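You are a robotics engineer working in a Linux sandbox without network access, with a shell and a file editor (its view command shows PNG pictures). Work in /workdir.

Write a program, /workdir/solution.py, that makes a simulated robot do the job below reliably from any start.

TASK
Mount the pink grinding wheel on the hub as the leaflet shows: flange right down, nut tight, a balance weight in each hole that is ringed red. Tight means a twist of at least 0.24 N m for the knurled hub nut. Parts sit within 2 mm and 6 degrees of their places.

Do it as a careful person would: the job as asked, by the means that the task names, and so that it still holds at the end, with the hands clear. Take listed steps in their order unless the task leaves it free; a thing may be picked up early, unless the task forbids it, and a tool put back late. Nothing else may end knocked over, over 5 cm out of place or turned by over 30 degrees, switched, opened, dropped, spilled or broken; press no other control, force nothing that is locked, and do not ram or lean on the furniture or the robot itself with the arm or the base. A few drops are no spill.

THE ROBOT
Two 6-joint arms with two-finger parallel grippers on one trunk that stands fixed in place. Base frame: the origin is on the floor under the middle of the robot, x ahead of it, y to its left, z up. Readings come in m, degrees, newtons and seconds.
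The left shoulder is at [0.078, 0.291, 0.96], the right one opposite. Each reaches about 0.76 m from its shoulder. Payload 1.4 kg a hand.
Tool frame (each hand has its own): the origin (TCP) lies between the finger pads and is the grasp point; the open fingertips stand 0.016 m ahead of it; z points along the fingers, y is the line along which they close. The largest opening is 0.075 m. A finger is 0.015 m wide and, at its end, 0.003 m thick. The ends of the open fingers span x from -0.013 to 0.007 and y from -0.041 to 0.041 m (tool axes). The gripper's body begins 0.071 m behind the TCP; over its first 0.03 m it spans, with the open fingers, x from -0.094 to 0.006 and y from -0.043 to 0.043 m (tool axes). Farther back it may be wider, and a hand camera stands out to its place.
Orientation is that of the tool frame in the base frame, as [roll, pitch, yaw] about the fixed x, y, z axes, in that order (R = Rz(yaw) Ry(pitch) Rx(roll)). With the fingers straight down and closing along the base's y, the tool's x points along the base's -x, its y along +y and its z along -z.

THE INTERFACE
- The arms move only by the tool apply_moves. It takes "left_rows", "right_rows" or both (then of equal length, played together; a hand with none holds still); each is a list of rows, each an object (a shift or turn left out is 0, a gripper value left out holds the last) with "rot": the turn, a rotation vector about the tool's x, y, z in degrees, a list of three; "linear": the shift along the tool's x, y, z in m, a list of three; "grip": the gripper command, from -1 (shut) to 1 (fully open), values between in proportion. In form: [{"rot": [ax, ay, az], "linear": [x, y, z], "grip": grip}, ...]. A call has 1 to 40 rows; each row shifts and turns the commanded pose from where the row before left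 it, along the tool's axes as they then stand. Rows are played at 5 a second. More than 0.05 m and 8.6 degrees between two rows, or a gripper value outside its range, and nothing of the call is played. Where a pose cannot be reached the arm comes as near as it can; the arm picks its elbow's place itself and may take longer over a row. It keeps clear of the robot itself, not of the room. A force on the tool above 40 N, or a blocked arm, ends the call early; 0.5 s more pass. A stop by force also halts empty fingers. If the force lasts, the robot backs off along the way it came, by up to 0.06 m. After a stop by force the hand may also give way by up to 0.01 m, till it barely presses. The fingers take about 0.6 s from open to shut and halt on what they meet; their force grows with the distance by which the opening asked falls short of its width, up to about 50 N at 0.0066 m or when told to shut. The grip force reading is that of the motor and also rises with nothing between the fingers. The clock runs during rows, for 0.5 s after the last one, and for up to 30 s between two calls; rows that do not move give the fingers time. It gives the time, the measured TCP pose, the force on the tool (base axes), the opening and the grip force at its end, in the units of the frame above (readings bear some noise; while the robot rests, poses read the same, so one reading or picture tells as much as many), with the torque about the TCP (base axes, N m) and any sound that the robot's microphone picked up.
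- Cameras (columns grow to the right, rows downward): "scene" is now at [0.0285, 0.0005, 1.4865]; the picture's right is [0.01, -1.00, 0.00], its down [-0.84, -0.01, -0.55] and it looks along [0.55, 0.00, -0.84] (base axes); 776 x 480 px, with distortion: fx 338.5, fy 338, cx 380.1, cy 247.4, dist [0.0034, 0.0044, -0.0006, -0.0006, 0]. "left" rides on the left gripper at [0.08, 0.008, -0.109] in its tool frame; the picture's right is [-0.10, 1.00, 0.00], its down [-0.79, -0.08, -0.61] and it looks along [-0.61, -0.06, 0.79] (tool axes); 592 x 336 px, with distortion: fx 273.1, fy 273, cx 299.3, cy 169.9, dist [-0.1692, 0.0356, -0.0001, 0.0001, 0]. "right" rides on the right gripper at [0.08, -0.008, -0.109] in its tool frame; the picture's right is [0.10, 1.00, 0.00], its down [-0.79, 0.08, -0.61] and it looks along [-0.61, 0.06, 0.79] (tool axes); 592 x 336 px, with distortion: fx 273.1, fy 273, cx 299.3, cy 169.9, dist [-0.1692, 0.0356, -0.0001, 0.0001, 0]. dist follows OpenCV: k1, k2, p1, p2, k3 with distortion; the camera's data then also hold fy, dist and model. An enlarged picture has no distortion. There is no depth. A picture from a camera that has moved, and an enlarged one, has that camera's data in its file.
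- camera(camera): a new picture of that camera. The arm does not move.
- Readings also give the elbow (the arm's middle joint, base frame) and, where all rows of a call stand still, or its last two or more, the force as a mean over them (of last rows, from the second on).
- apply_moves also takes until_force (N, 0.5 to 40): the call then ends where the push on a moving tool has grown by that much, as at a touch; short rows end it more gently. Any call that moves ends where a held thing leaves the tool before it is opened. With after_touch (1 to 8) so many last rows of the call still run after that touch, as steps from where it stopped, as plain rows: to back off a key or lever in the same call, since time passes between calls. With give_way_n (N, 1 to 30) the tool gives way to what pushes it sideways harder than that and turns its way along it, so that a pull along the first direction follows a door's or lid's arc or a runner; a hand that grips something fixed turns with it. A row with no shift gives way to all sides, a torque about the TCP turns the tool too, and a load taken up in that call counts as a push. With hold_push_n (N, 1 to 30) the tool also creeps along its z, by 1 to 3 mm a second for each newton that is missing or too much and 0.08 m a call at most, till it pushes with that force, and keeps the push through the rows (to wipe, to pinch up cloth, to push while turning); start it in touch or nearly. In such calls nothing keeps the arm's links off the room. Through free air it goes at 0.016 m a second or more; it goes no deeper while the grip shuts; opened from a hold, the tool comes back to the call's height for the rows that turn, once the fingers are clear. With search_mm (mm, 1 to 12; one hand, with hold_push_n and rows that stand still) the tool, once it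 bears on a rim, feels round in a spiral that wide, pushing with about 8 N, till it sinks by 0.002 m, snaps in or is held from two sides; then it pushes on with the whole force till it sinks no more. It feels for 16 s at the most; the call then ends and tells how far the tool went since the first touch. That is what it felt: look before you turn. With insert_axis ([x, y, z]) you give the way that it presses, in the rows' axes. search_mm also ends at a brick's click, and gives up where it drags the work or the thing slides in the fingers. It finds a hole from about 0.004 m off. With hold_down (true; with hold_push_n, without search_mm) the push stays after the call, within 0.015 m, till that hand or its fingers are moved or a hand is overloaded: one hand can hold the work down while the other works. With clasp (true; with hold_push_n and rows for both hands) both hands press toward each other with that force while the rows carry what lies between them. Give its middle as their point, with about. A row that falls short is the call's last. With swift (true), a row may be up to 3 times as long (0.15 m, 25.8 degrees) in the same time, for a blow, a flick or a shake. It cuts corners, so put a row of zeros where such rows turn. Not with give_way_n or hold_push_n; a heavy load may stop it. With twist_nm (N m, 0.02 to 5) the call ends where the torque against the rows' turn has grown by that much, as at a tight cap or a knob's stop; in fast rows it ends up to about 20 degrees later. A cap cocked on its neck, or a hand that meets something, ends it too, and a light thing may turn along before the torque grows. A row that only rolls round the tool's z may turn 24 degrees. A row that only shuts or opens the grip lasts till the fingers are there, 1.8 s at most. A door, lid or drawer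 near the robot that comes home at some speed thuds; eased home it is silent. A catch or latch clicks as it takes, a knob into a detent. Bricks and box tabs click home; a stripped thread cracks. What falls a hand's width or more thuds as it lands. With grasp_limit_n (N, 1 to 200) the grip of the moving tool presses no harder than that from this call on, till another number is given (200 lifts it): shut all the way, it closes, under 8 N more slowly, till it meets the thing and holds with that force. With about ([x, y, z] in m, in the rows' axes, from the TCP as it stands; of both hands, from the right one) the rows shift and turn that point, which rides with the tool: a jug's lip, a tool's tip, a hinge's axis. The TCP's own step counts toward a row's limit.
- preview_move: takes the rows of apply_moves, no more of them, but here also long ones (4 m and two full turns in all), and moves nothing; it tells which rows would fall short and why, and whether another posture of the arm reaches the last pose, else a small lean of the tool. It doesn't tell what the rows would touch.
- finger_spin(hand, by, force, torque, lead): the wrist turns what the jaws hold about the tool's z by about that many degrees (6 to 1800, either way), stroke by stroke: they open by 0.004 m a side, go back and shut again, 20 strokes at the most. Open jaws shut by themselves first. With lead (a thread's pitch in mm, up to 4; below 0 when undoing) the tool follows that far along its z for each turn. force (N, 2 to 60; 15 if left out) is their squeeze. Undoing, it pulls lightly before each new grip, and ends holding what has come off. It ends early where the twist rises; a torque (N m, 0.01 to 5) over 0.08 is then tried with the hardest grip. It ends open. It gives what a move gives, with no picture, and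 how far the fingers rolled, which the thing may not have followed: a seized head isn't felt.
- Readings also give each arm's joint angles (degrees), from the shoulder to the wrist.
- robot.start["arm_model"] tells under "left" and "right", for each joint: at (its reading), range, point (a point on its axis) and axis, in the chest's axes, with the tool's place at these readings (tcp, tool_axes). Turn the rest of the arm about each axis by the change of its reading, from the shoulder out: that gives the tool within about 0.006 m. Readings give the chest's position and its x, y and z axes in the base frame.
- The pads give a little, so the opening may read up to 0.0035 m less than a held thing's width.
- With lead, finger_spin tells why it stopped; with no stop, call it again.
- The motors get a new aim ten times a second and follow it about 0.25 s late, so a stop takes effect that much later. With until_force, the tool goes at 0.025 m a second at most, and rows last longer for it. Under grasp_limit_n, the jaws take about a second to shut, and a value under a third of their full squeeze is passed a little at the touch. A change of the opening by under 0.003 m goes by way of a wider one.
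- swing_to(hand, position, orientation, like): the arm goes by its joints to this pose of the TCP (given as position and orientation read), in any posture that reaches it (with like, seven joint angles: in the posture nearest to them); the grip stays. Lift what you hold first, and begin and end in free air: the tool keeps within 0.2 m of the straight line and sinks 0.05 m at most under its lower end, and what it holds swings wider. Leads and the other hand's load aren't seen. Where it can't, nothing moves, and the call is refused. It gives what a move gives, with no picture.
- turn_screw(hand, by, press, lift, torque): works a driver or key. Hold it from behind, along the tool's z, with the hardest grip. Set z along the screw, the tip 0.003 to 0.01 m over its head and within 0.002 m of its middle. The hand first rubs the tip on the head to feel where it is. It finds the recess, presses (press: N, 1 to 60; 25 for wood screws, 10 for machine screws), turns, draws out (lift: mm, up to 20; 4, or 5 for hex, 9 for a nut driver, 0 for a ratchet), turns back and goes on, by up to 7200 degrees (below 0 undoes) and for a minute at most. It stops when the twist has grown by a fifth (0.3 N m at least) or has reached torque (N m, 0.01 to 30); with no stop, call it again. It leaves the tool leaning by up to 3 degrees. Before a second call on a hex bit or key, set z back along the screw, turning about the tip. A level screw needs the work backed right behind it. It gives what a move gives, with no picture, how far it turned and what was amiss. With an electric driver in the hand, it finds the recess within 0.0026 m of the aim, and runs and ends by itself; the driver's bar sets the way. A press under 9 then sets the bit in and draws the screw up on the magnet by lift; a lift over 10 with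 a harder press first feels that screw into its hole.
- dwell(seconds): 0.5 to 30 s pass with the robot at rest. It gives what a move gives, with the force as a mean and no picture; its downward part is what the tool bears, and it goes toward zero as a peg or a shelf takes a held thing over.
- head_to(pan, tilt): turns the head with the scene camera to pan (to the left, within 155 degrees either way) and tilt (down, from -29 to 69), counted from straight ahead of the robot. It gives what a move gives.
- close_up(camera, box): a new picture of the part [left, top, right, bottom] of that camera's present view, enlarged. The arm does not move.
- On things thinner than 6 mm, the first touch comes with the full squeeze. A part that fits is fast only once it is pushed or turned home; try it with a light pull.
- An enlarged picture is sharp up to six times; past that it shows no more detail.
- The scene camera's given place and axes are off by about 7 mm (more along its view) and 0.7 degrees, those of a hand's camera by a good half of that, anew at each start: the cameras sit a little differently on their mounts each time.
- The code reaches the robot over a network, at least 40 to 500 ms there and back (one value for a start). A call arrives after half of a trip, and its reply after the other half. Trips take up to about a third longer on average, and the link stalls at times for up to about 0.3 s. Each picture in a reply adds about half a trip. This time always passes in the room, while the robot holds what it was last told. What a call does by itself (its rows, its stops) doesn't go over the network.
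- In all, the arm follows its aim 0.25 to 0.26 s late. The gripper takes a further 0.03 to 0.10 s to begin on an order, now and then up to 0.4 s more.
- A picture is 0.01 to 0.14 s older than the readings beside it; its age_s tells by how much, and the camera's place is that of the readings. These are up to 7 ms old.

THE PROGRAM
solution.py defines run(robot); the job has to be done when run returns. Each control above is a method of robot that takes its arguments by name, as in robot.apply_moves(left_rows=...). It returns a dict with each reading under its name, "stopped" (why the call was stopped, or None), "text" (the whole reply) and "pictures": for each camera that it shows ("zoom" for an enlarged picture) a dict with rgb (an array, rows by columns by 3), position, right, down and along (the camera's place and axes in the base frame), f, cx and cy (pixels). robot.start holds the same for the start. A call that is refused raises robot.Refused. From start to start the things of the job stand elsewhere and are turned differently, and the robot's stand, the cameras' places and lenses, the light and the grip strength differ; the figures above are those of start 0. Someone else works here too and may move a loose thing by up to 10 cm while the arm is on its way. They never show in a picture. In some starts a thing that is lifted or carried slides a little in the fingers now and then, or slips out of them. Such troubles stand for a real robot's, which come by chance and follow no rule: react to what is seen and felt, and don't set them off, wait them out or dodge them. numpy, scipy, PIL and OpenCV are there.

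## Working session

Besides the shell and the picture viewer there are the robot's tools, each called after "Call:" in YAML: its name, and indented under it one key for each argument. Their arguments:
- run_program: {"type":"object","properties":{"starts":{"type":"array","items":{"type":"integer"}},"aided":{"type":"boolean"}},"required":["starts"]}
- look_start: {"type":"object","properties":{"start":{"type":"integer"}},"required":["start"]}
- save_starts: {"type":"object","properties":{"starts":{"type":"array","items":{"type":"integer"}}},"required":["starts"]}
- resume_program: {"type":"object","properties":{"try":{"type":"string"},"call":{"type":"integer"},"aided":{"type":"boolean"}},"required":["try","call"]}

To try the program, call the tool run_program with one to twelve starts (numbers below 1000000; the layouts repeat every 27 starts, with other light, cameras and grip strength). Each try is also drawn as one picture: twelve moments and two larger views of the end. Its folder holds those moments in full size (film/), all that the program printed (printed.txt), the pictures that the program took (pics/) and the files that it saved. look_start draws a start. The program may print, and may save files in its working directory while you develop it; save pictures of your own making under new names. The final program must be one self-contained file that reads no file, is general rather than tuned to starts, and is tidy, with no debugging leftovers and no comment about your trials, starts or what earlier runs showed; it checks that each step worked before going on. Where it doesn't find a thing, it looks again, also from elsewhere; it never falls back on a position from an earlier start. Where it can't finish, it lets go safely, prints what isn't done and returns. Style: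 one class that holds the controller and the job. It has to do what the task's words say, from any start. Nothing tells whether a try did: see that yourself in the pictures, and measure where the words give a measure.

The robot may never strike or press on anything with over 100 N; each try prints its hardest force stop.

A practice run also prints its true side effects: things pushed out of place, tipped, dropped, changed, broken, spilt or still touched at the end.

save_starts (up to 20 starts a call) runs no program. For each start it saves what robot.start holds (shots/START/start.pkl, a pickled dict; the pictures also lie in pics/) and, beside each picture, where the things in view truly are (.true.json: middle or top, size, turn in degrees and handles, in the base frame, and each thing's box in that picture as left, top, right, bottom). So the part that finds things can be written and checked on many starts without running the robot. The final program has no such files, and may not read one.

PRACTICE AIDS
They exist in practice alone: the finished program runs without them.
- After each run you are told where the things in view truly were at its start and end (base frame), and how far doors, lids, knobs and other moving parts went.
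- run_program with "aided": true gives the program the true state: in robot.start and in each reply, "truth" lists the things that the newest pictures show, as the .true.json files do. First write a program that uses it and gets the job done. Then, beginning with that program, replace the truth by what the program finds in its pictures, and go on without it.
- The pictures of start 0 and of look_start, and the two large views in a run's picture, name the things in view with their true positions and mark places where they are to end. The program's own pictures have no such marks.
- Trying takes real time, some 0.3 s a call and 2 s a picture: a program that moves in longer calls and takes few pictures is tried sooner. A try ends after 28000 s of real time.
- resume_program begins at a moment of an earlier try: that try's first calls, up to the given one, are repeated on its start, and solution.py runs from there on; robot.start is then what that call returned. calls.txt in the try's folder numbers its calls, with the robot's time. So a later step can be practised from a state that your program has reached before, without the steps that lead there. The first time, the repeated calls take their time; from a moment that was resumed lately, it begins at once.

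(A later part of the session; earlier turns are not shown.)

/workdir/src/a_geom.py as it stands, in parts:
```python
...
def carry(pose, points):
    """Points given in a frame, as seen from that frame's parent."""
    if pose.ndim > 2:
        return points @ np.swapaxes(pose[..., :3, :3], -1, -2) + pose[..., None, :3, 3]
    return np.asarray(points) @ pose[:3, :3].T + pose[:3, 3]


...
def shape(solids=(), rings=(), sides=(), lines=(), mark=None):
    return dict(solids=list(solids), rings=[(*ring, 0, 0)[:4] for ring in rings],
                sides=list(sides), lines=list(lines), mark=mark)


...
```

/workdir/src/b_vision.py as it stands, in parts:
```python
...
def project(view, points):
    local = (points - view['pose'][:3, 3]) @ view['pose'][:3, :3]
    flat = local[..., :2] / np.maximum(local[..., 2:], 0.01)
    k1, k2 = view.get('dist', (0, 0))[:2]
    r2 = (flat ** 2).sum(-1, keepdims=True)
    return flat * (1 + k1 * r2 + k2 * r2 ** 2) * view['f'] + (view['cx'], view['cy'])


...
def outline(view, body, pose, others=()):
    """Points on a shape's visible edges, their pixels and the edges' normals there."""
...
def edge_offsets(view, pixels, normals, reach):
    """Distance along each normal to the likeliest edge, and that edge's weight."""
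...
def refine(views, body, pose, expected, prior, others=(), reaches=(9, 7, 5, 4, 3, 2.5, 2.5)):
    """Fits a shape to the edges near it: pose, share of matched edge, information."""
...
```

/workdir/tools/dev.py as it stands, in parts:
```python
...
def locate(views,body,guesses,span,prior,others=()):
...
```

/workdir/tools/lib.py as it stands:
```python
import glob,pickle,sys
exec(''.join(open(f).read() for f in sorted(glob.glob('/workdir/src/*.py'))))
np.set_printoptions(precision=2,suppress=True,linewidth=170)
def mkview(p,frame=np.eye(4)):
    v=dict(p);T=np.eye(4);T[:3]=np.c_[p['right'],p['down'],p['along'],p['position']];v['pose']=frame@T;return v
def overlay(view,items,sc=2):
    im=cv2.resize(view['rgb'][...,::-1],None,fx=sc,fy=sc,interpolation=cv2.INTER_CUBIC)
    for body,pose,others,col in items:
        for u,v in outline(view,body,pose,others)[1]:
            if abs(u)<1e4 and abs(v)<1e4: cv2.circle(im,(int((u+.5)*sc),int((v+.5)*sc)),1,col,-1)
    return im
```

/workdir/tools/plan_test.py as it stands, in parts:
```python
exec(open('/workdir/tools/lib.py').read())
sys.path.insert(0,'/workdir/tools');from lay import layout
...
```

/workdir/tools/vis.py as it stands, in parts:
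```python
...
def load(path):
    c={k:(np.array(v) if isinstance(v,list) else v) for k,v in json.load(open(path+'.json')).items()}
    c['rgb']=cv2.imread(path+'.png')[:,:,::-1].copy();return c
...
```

View /tmp/a.png

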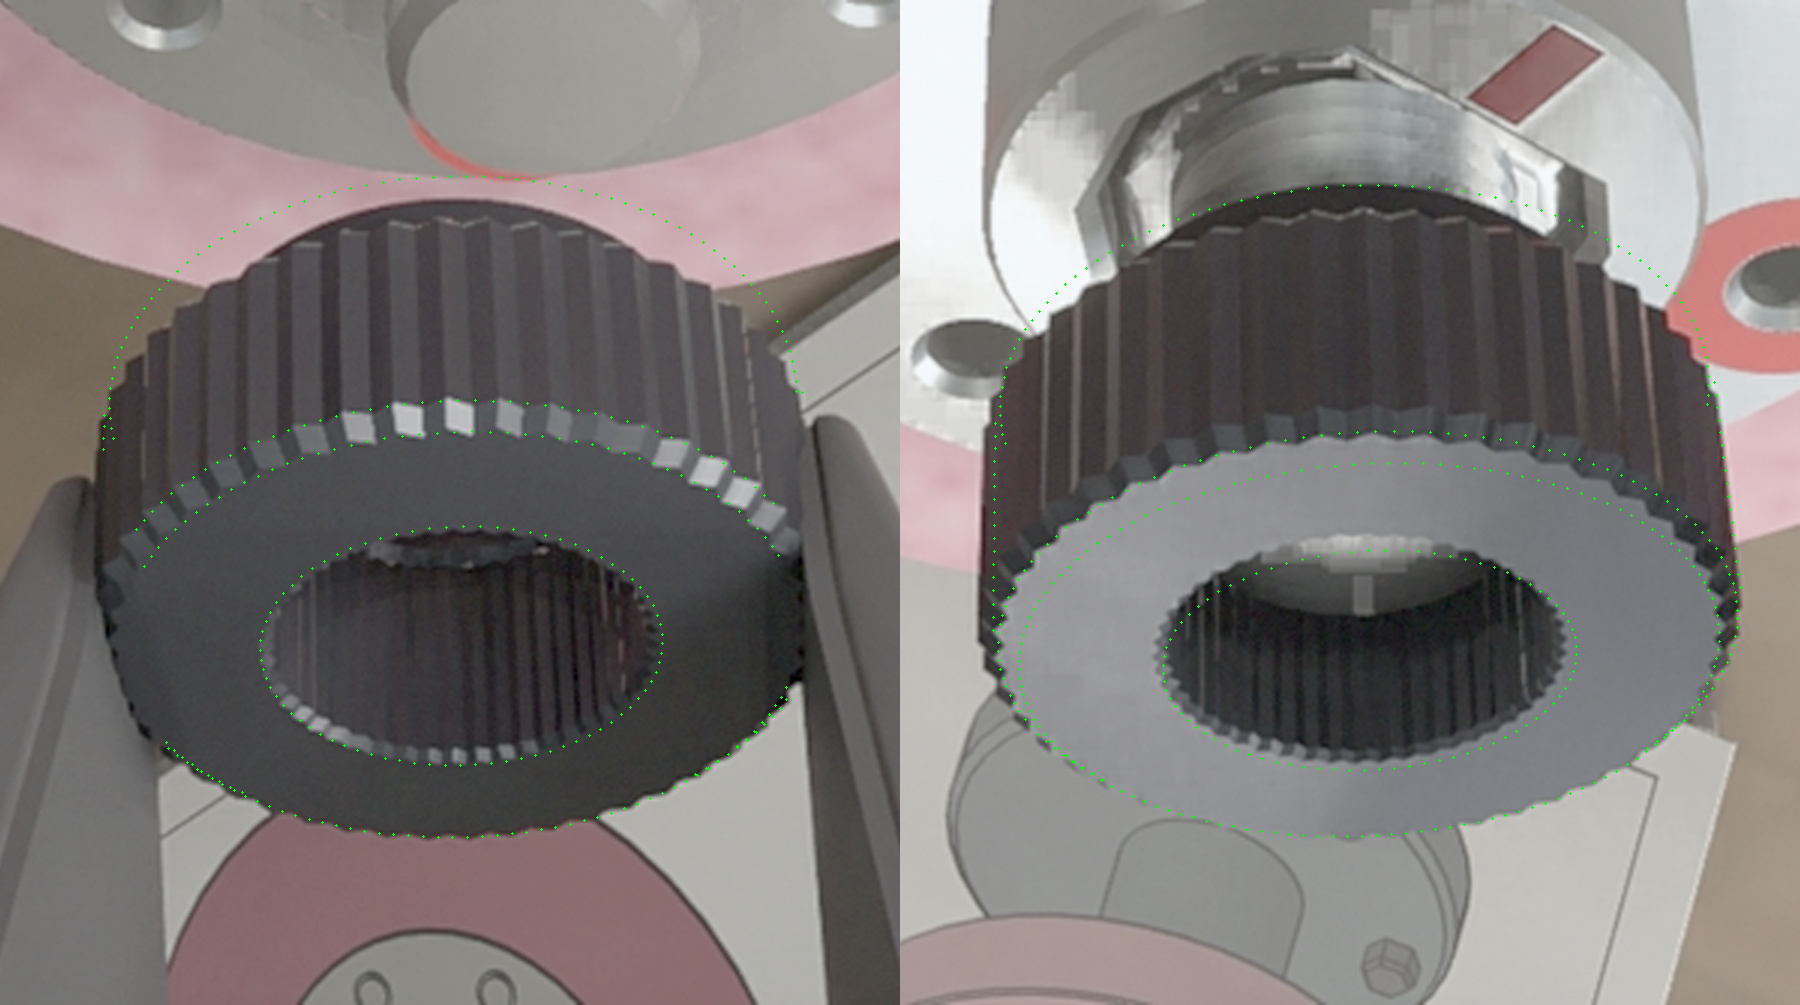

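```bash
cd /workdir && cat > /tmp/t.py <<'EOF'
exec(open('/workdir/tools/lib.py').read())
D=[pickle.load(open(f,'rb')) for f in sorted(glob.glob('/workdir/data/fits/fit*_nut.pkl'))]
def mk(x):
    rc,zc,rk,zk,zt,rt,rb,rs=x
    return shape([(rb-.1,[(rc-.1,0),(rc-.1,zk-.01),(rk-.1,zk),(rk-.1,zt),(rt-.1,16)])],[(rc,zc),(rk,zk),(rk,zt),(rt,16.05),(rb,16.05)],[(rs,zk,zt)])
def res(b,d,p):
    out=[]
    for k,part in enumerate([shape(b['solids'],[r]) for r in b['rings']]+[shape(b['solids'],[],[s]) for s in b['sides']]):
        pts,px,nr=outline(d[0][0],part,p,d[5]) 
        if not len(pts): out.append(np.nan);continue
        o,w=edge_offsets(d[0][0],px,nr,4)
        c=project(d[0][0],carry(p,np.c_[0*pts[:,:2],carry(inv(p),pts)[:,2]]))
        o=o*np.sign(((px-c)*nr).sum(1))
        out.append(np.median(o[w>.3])/d[0][0]['f']*norm(p[:3,3]-d[0][0]['pose'][:3,3])*1000 if (w>.3).any() else np.nan)
    return out
P=[locate(*d)[0] for d in D]
x=np.array([13,0,15.8,3.8,15.2,15.1,8.5,16])
for it in range(5):
    b=mk(x);R=[refine(d[0],b,p,p,d[4],d[5]) for d,p in zip(D,P)]
    r=np.array([res(b,d,p[0]) for d,p in zip(D,R)]);m=np.nanmedian(r,0)
    print(x,'res',m,'q',np.array([p[1] for p in R]))
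    x+=np.array([m[0],0,0,-m[1],-m[2],m[3],m[4],m[5]])
R=[locate(d[0],b,*d[2:]) for d in D]
print(np.array([r[1] for r in R]));print(np.array([r[0][:3,3]*1000 for r in R[-7:]]).round(1))
ims=[]
for i in (1,-1):
    d=D[i];v=dict(d[0][0]);v['rgb']=np.uint8(255*(v['rgb']/255.)**.5);p=R[i][0]
    im=overlay(v,[(b,p,d[5],(0,255,0))],2);u=int(project(v,p[:3,3])[0]*2);ims.append(im[:,u-300:u+300])
cv2.imwrite('/tmp/a.png',np.hstack(ims))
EOF
python3 /tmp/t.py 2>/dev/null
```

```text
[13.   0.  15.8  3.8 15.2 15.1  8.5 16. ] res [-0.04 -0.11  0.05 -0.03  0.06 -0.09] q [0.46 0.46 0.5  0.54 0.51 0.55 0.56 0.6  0.6  0.59 0.63]
[12.96  0.   15.8   3.91 15.15 15.07  8.56 15.91] res [ 0.02 -0.21  0.04 -0.01  0.03 -0.04] q [0.64 0.53 0.52 0.56 0.52 0.58 0.56 0.59 0.6  0.57 0.6 ]
[12.98  0.   15.8   4.12 15.11 15.06  8.58 15.87] res [-0.01 -0.1   0.04 -0.    0.02  0.04] q [0.67 0.55 0.56 0.55 0.56 0.59 0.61 0.57 0.59 0.58 0.6 ]
[12.97  0.   15.8   4.22 15.07 15.06  8.6  15.91] res [-0.02 -0.07  0.01 -0.01  0.    0.02] q [0.67 0.56 0.56 0.55 0.57 0.59 0.6  0.55 0.57 0.57 0.56]
[12.95  0.   15.8   4.29 15.06 15.05  8.6  15.92] res [-0.   -0.07  0.   -0.   -0.    0.01] q [0.67 0.56 0.56 0.57 0.56 0.58 0.6  0.54 0.57 0.54 0.56]
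[0.68 0.57 0.56 0.56 0.57 0.58 0.6  0.54 0.57 0.54 0.56]
[[498.1  54.3 857.5]
 [498.5  54.2 852. ]
 [498.2  54.4 852.3]
 [498.1  54.3 852.4]
 [498.   54.2 851.8]
 [498.   54.3 851.1]
 [498.1  54.3 850.5]]
```

View /tmp/a.png

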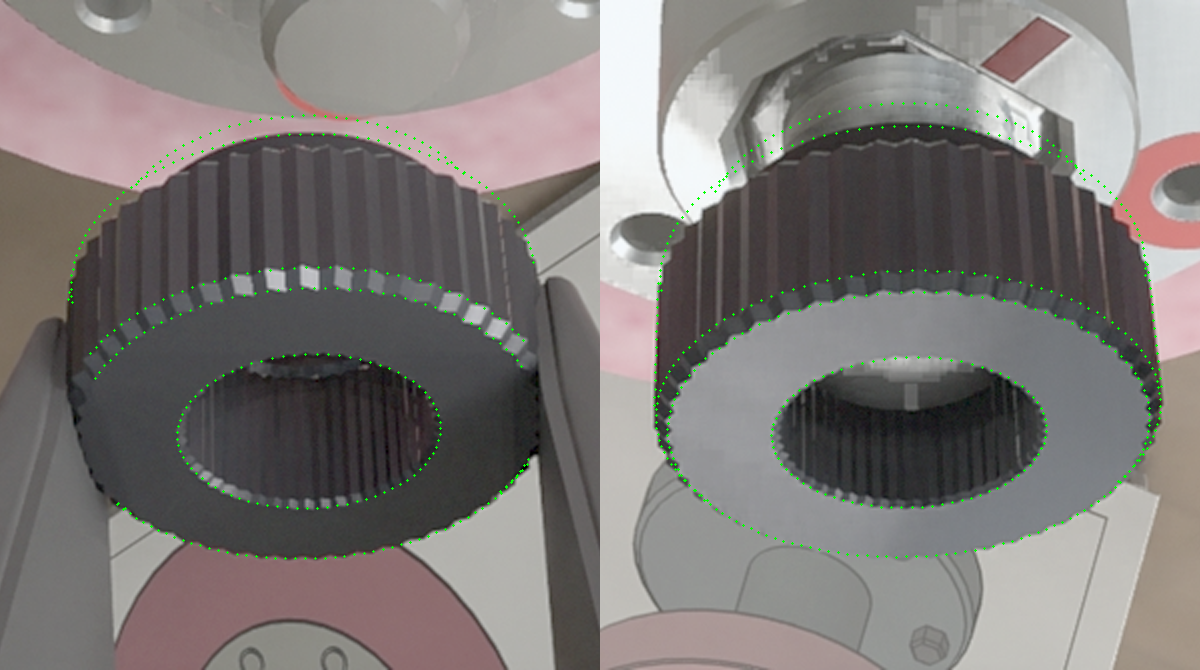

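```bash
cd /workdir && sed -i 's/x=np.array(\[13,0,15.8,3.8,15.2,15.1,8.5,16\])/x=np.array([12,.5,15.8,6,15.1,15.05,8.6,15.92])/' /tmp/t.py && python3 /tmp/t.py 2>/dev/null
```

```text
[12.    0.5  15.8   6.   15.1  15.05  8.6  15.92] res [-0.3   0.06  0.   -0.02 -0.04 -0.01] q [0.71 0.62 0.63 0.63 0.64 0.64 0.66 0.59 0.59 0.57 0.58]
[11.7   0.5  15.8   5.94 15.1  15.03  8.56 15.91] res [-0.02  0.1  -0.01 -0.02  0.    0.  ] q [0.8  0.68 0.7  0.71 0.71 0.7  0.72 0.65 0.67 0.66 0.66]
[11.68  0.5  15.8   5.83 15.1  15.02  8.56 15.92] res [-0.01  0.06  0.   -0.01 -0.    0.  ] q [0.82 0.71 0.7  0.73 0.73 0.73 0.75 0.67 0.7  0.67 0.7 ]
[11.68  0.5  15.8   5.78 15.1  15.01  8.56 15.92] res [-0.    0.04 -0.01 -0.01  0.   -0.  ] q [0.82 0.71 0.71 0.72 0.72 0.72 0.75 0.67 0.71 0.67 0.72]
[11.68  0.5  15.8   5.74 15.11 15.    8.56 15.92] res [ 0.    0.03 -0.   -0.    0.    0.  ] q [0.81 0.71 0.7  0.73 0.71 0.71 0.73 0.67 0.7  0.67 0.72]
[0.81 0.71 0.71 0.73 0.72 0.72 0.73 0.66 0.7  0.66 0.71]
[[497.5  54.8 858. ]
 [498.2  54.5 852.3]
 [498.1  54.5 852.4]
 [498.   54.3 852.5]
 [497.9  54.1 851.9]
 [498.   54.3 851.2]
 [498.1  54.2 850.6]]
```

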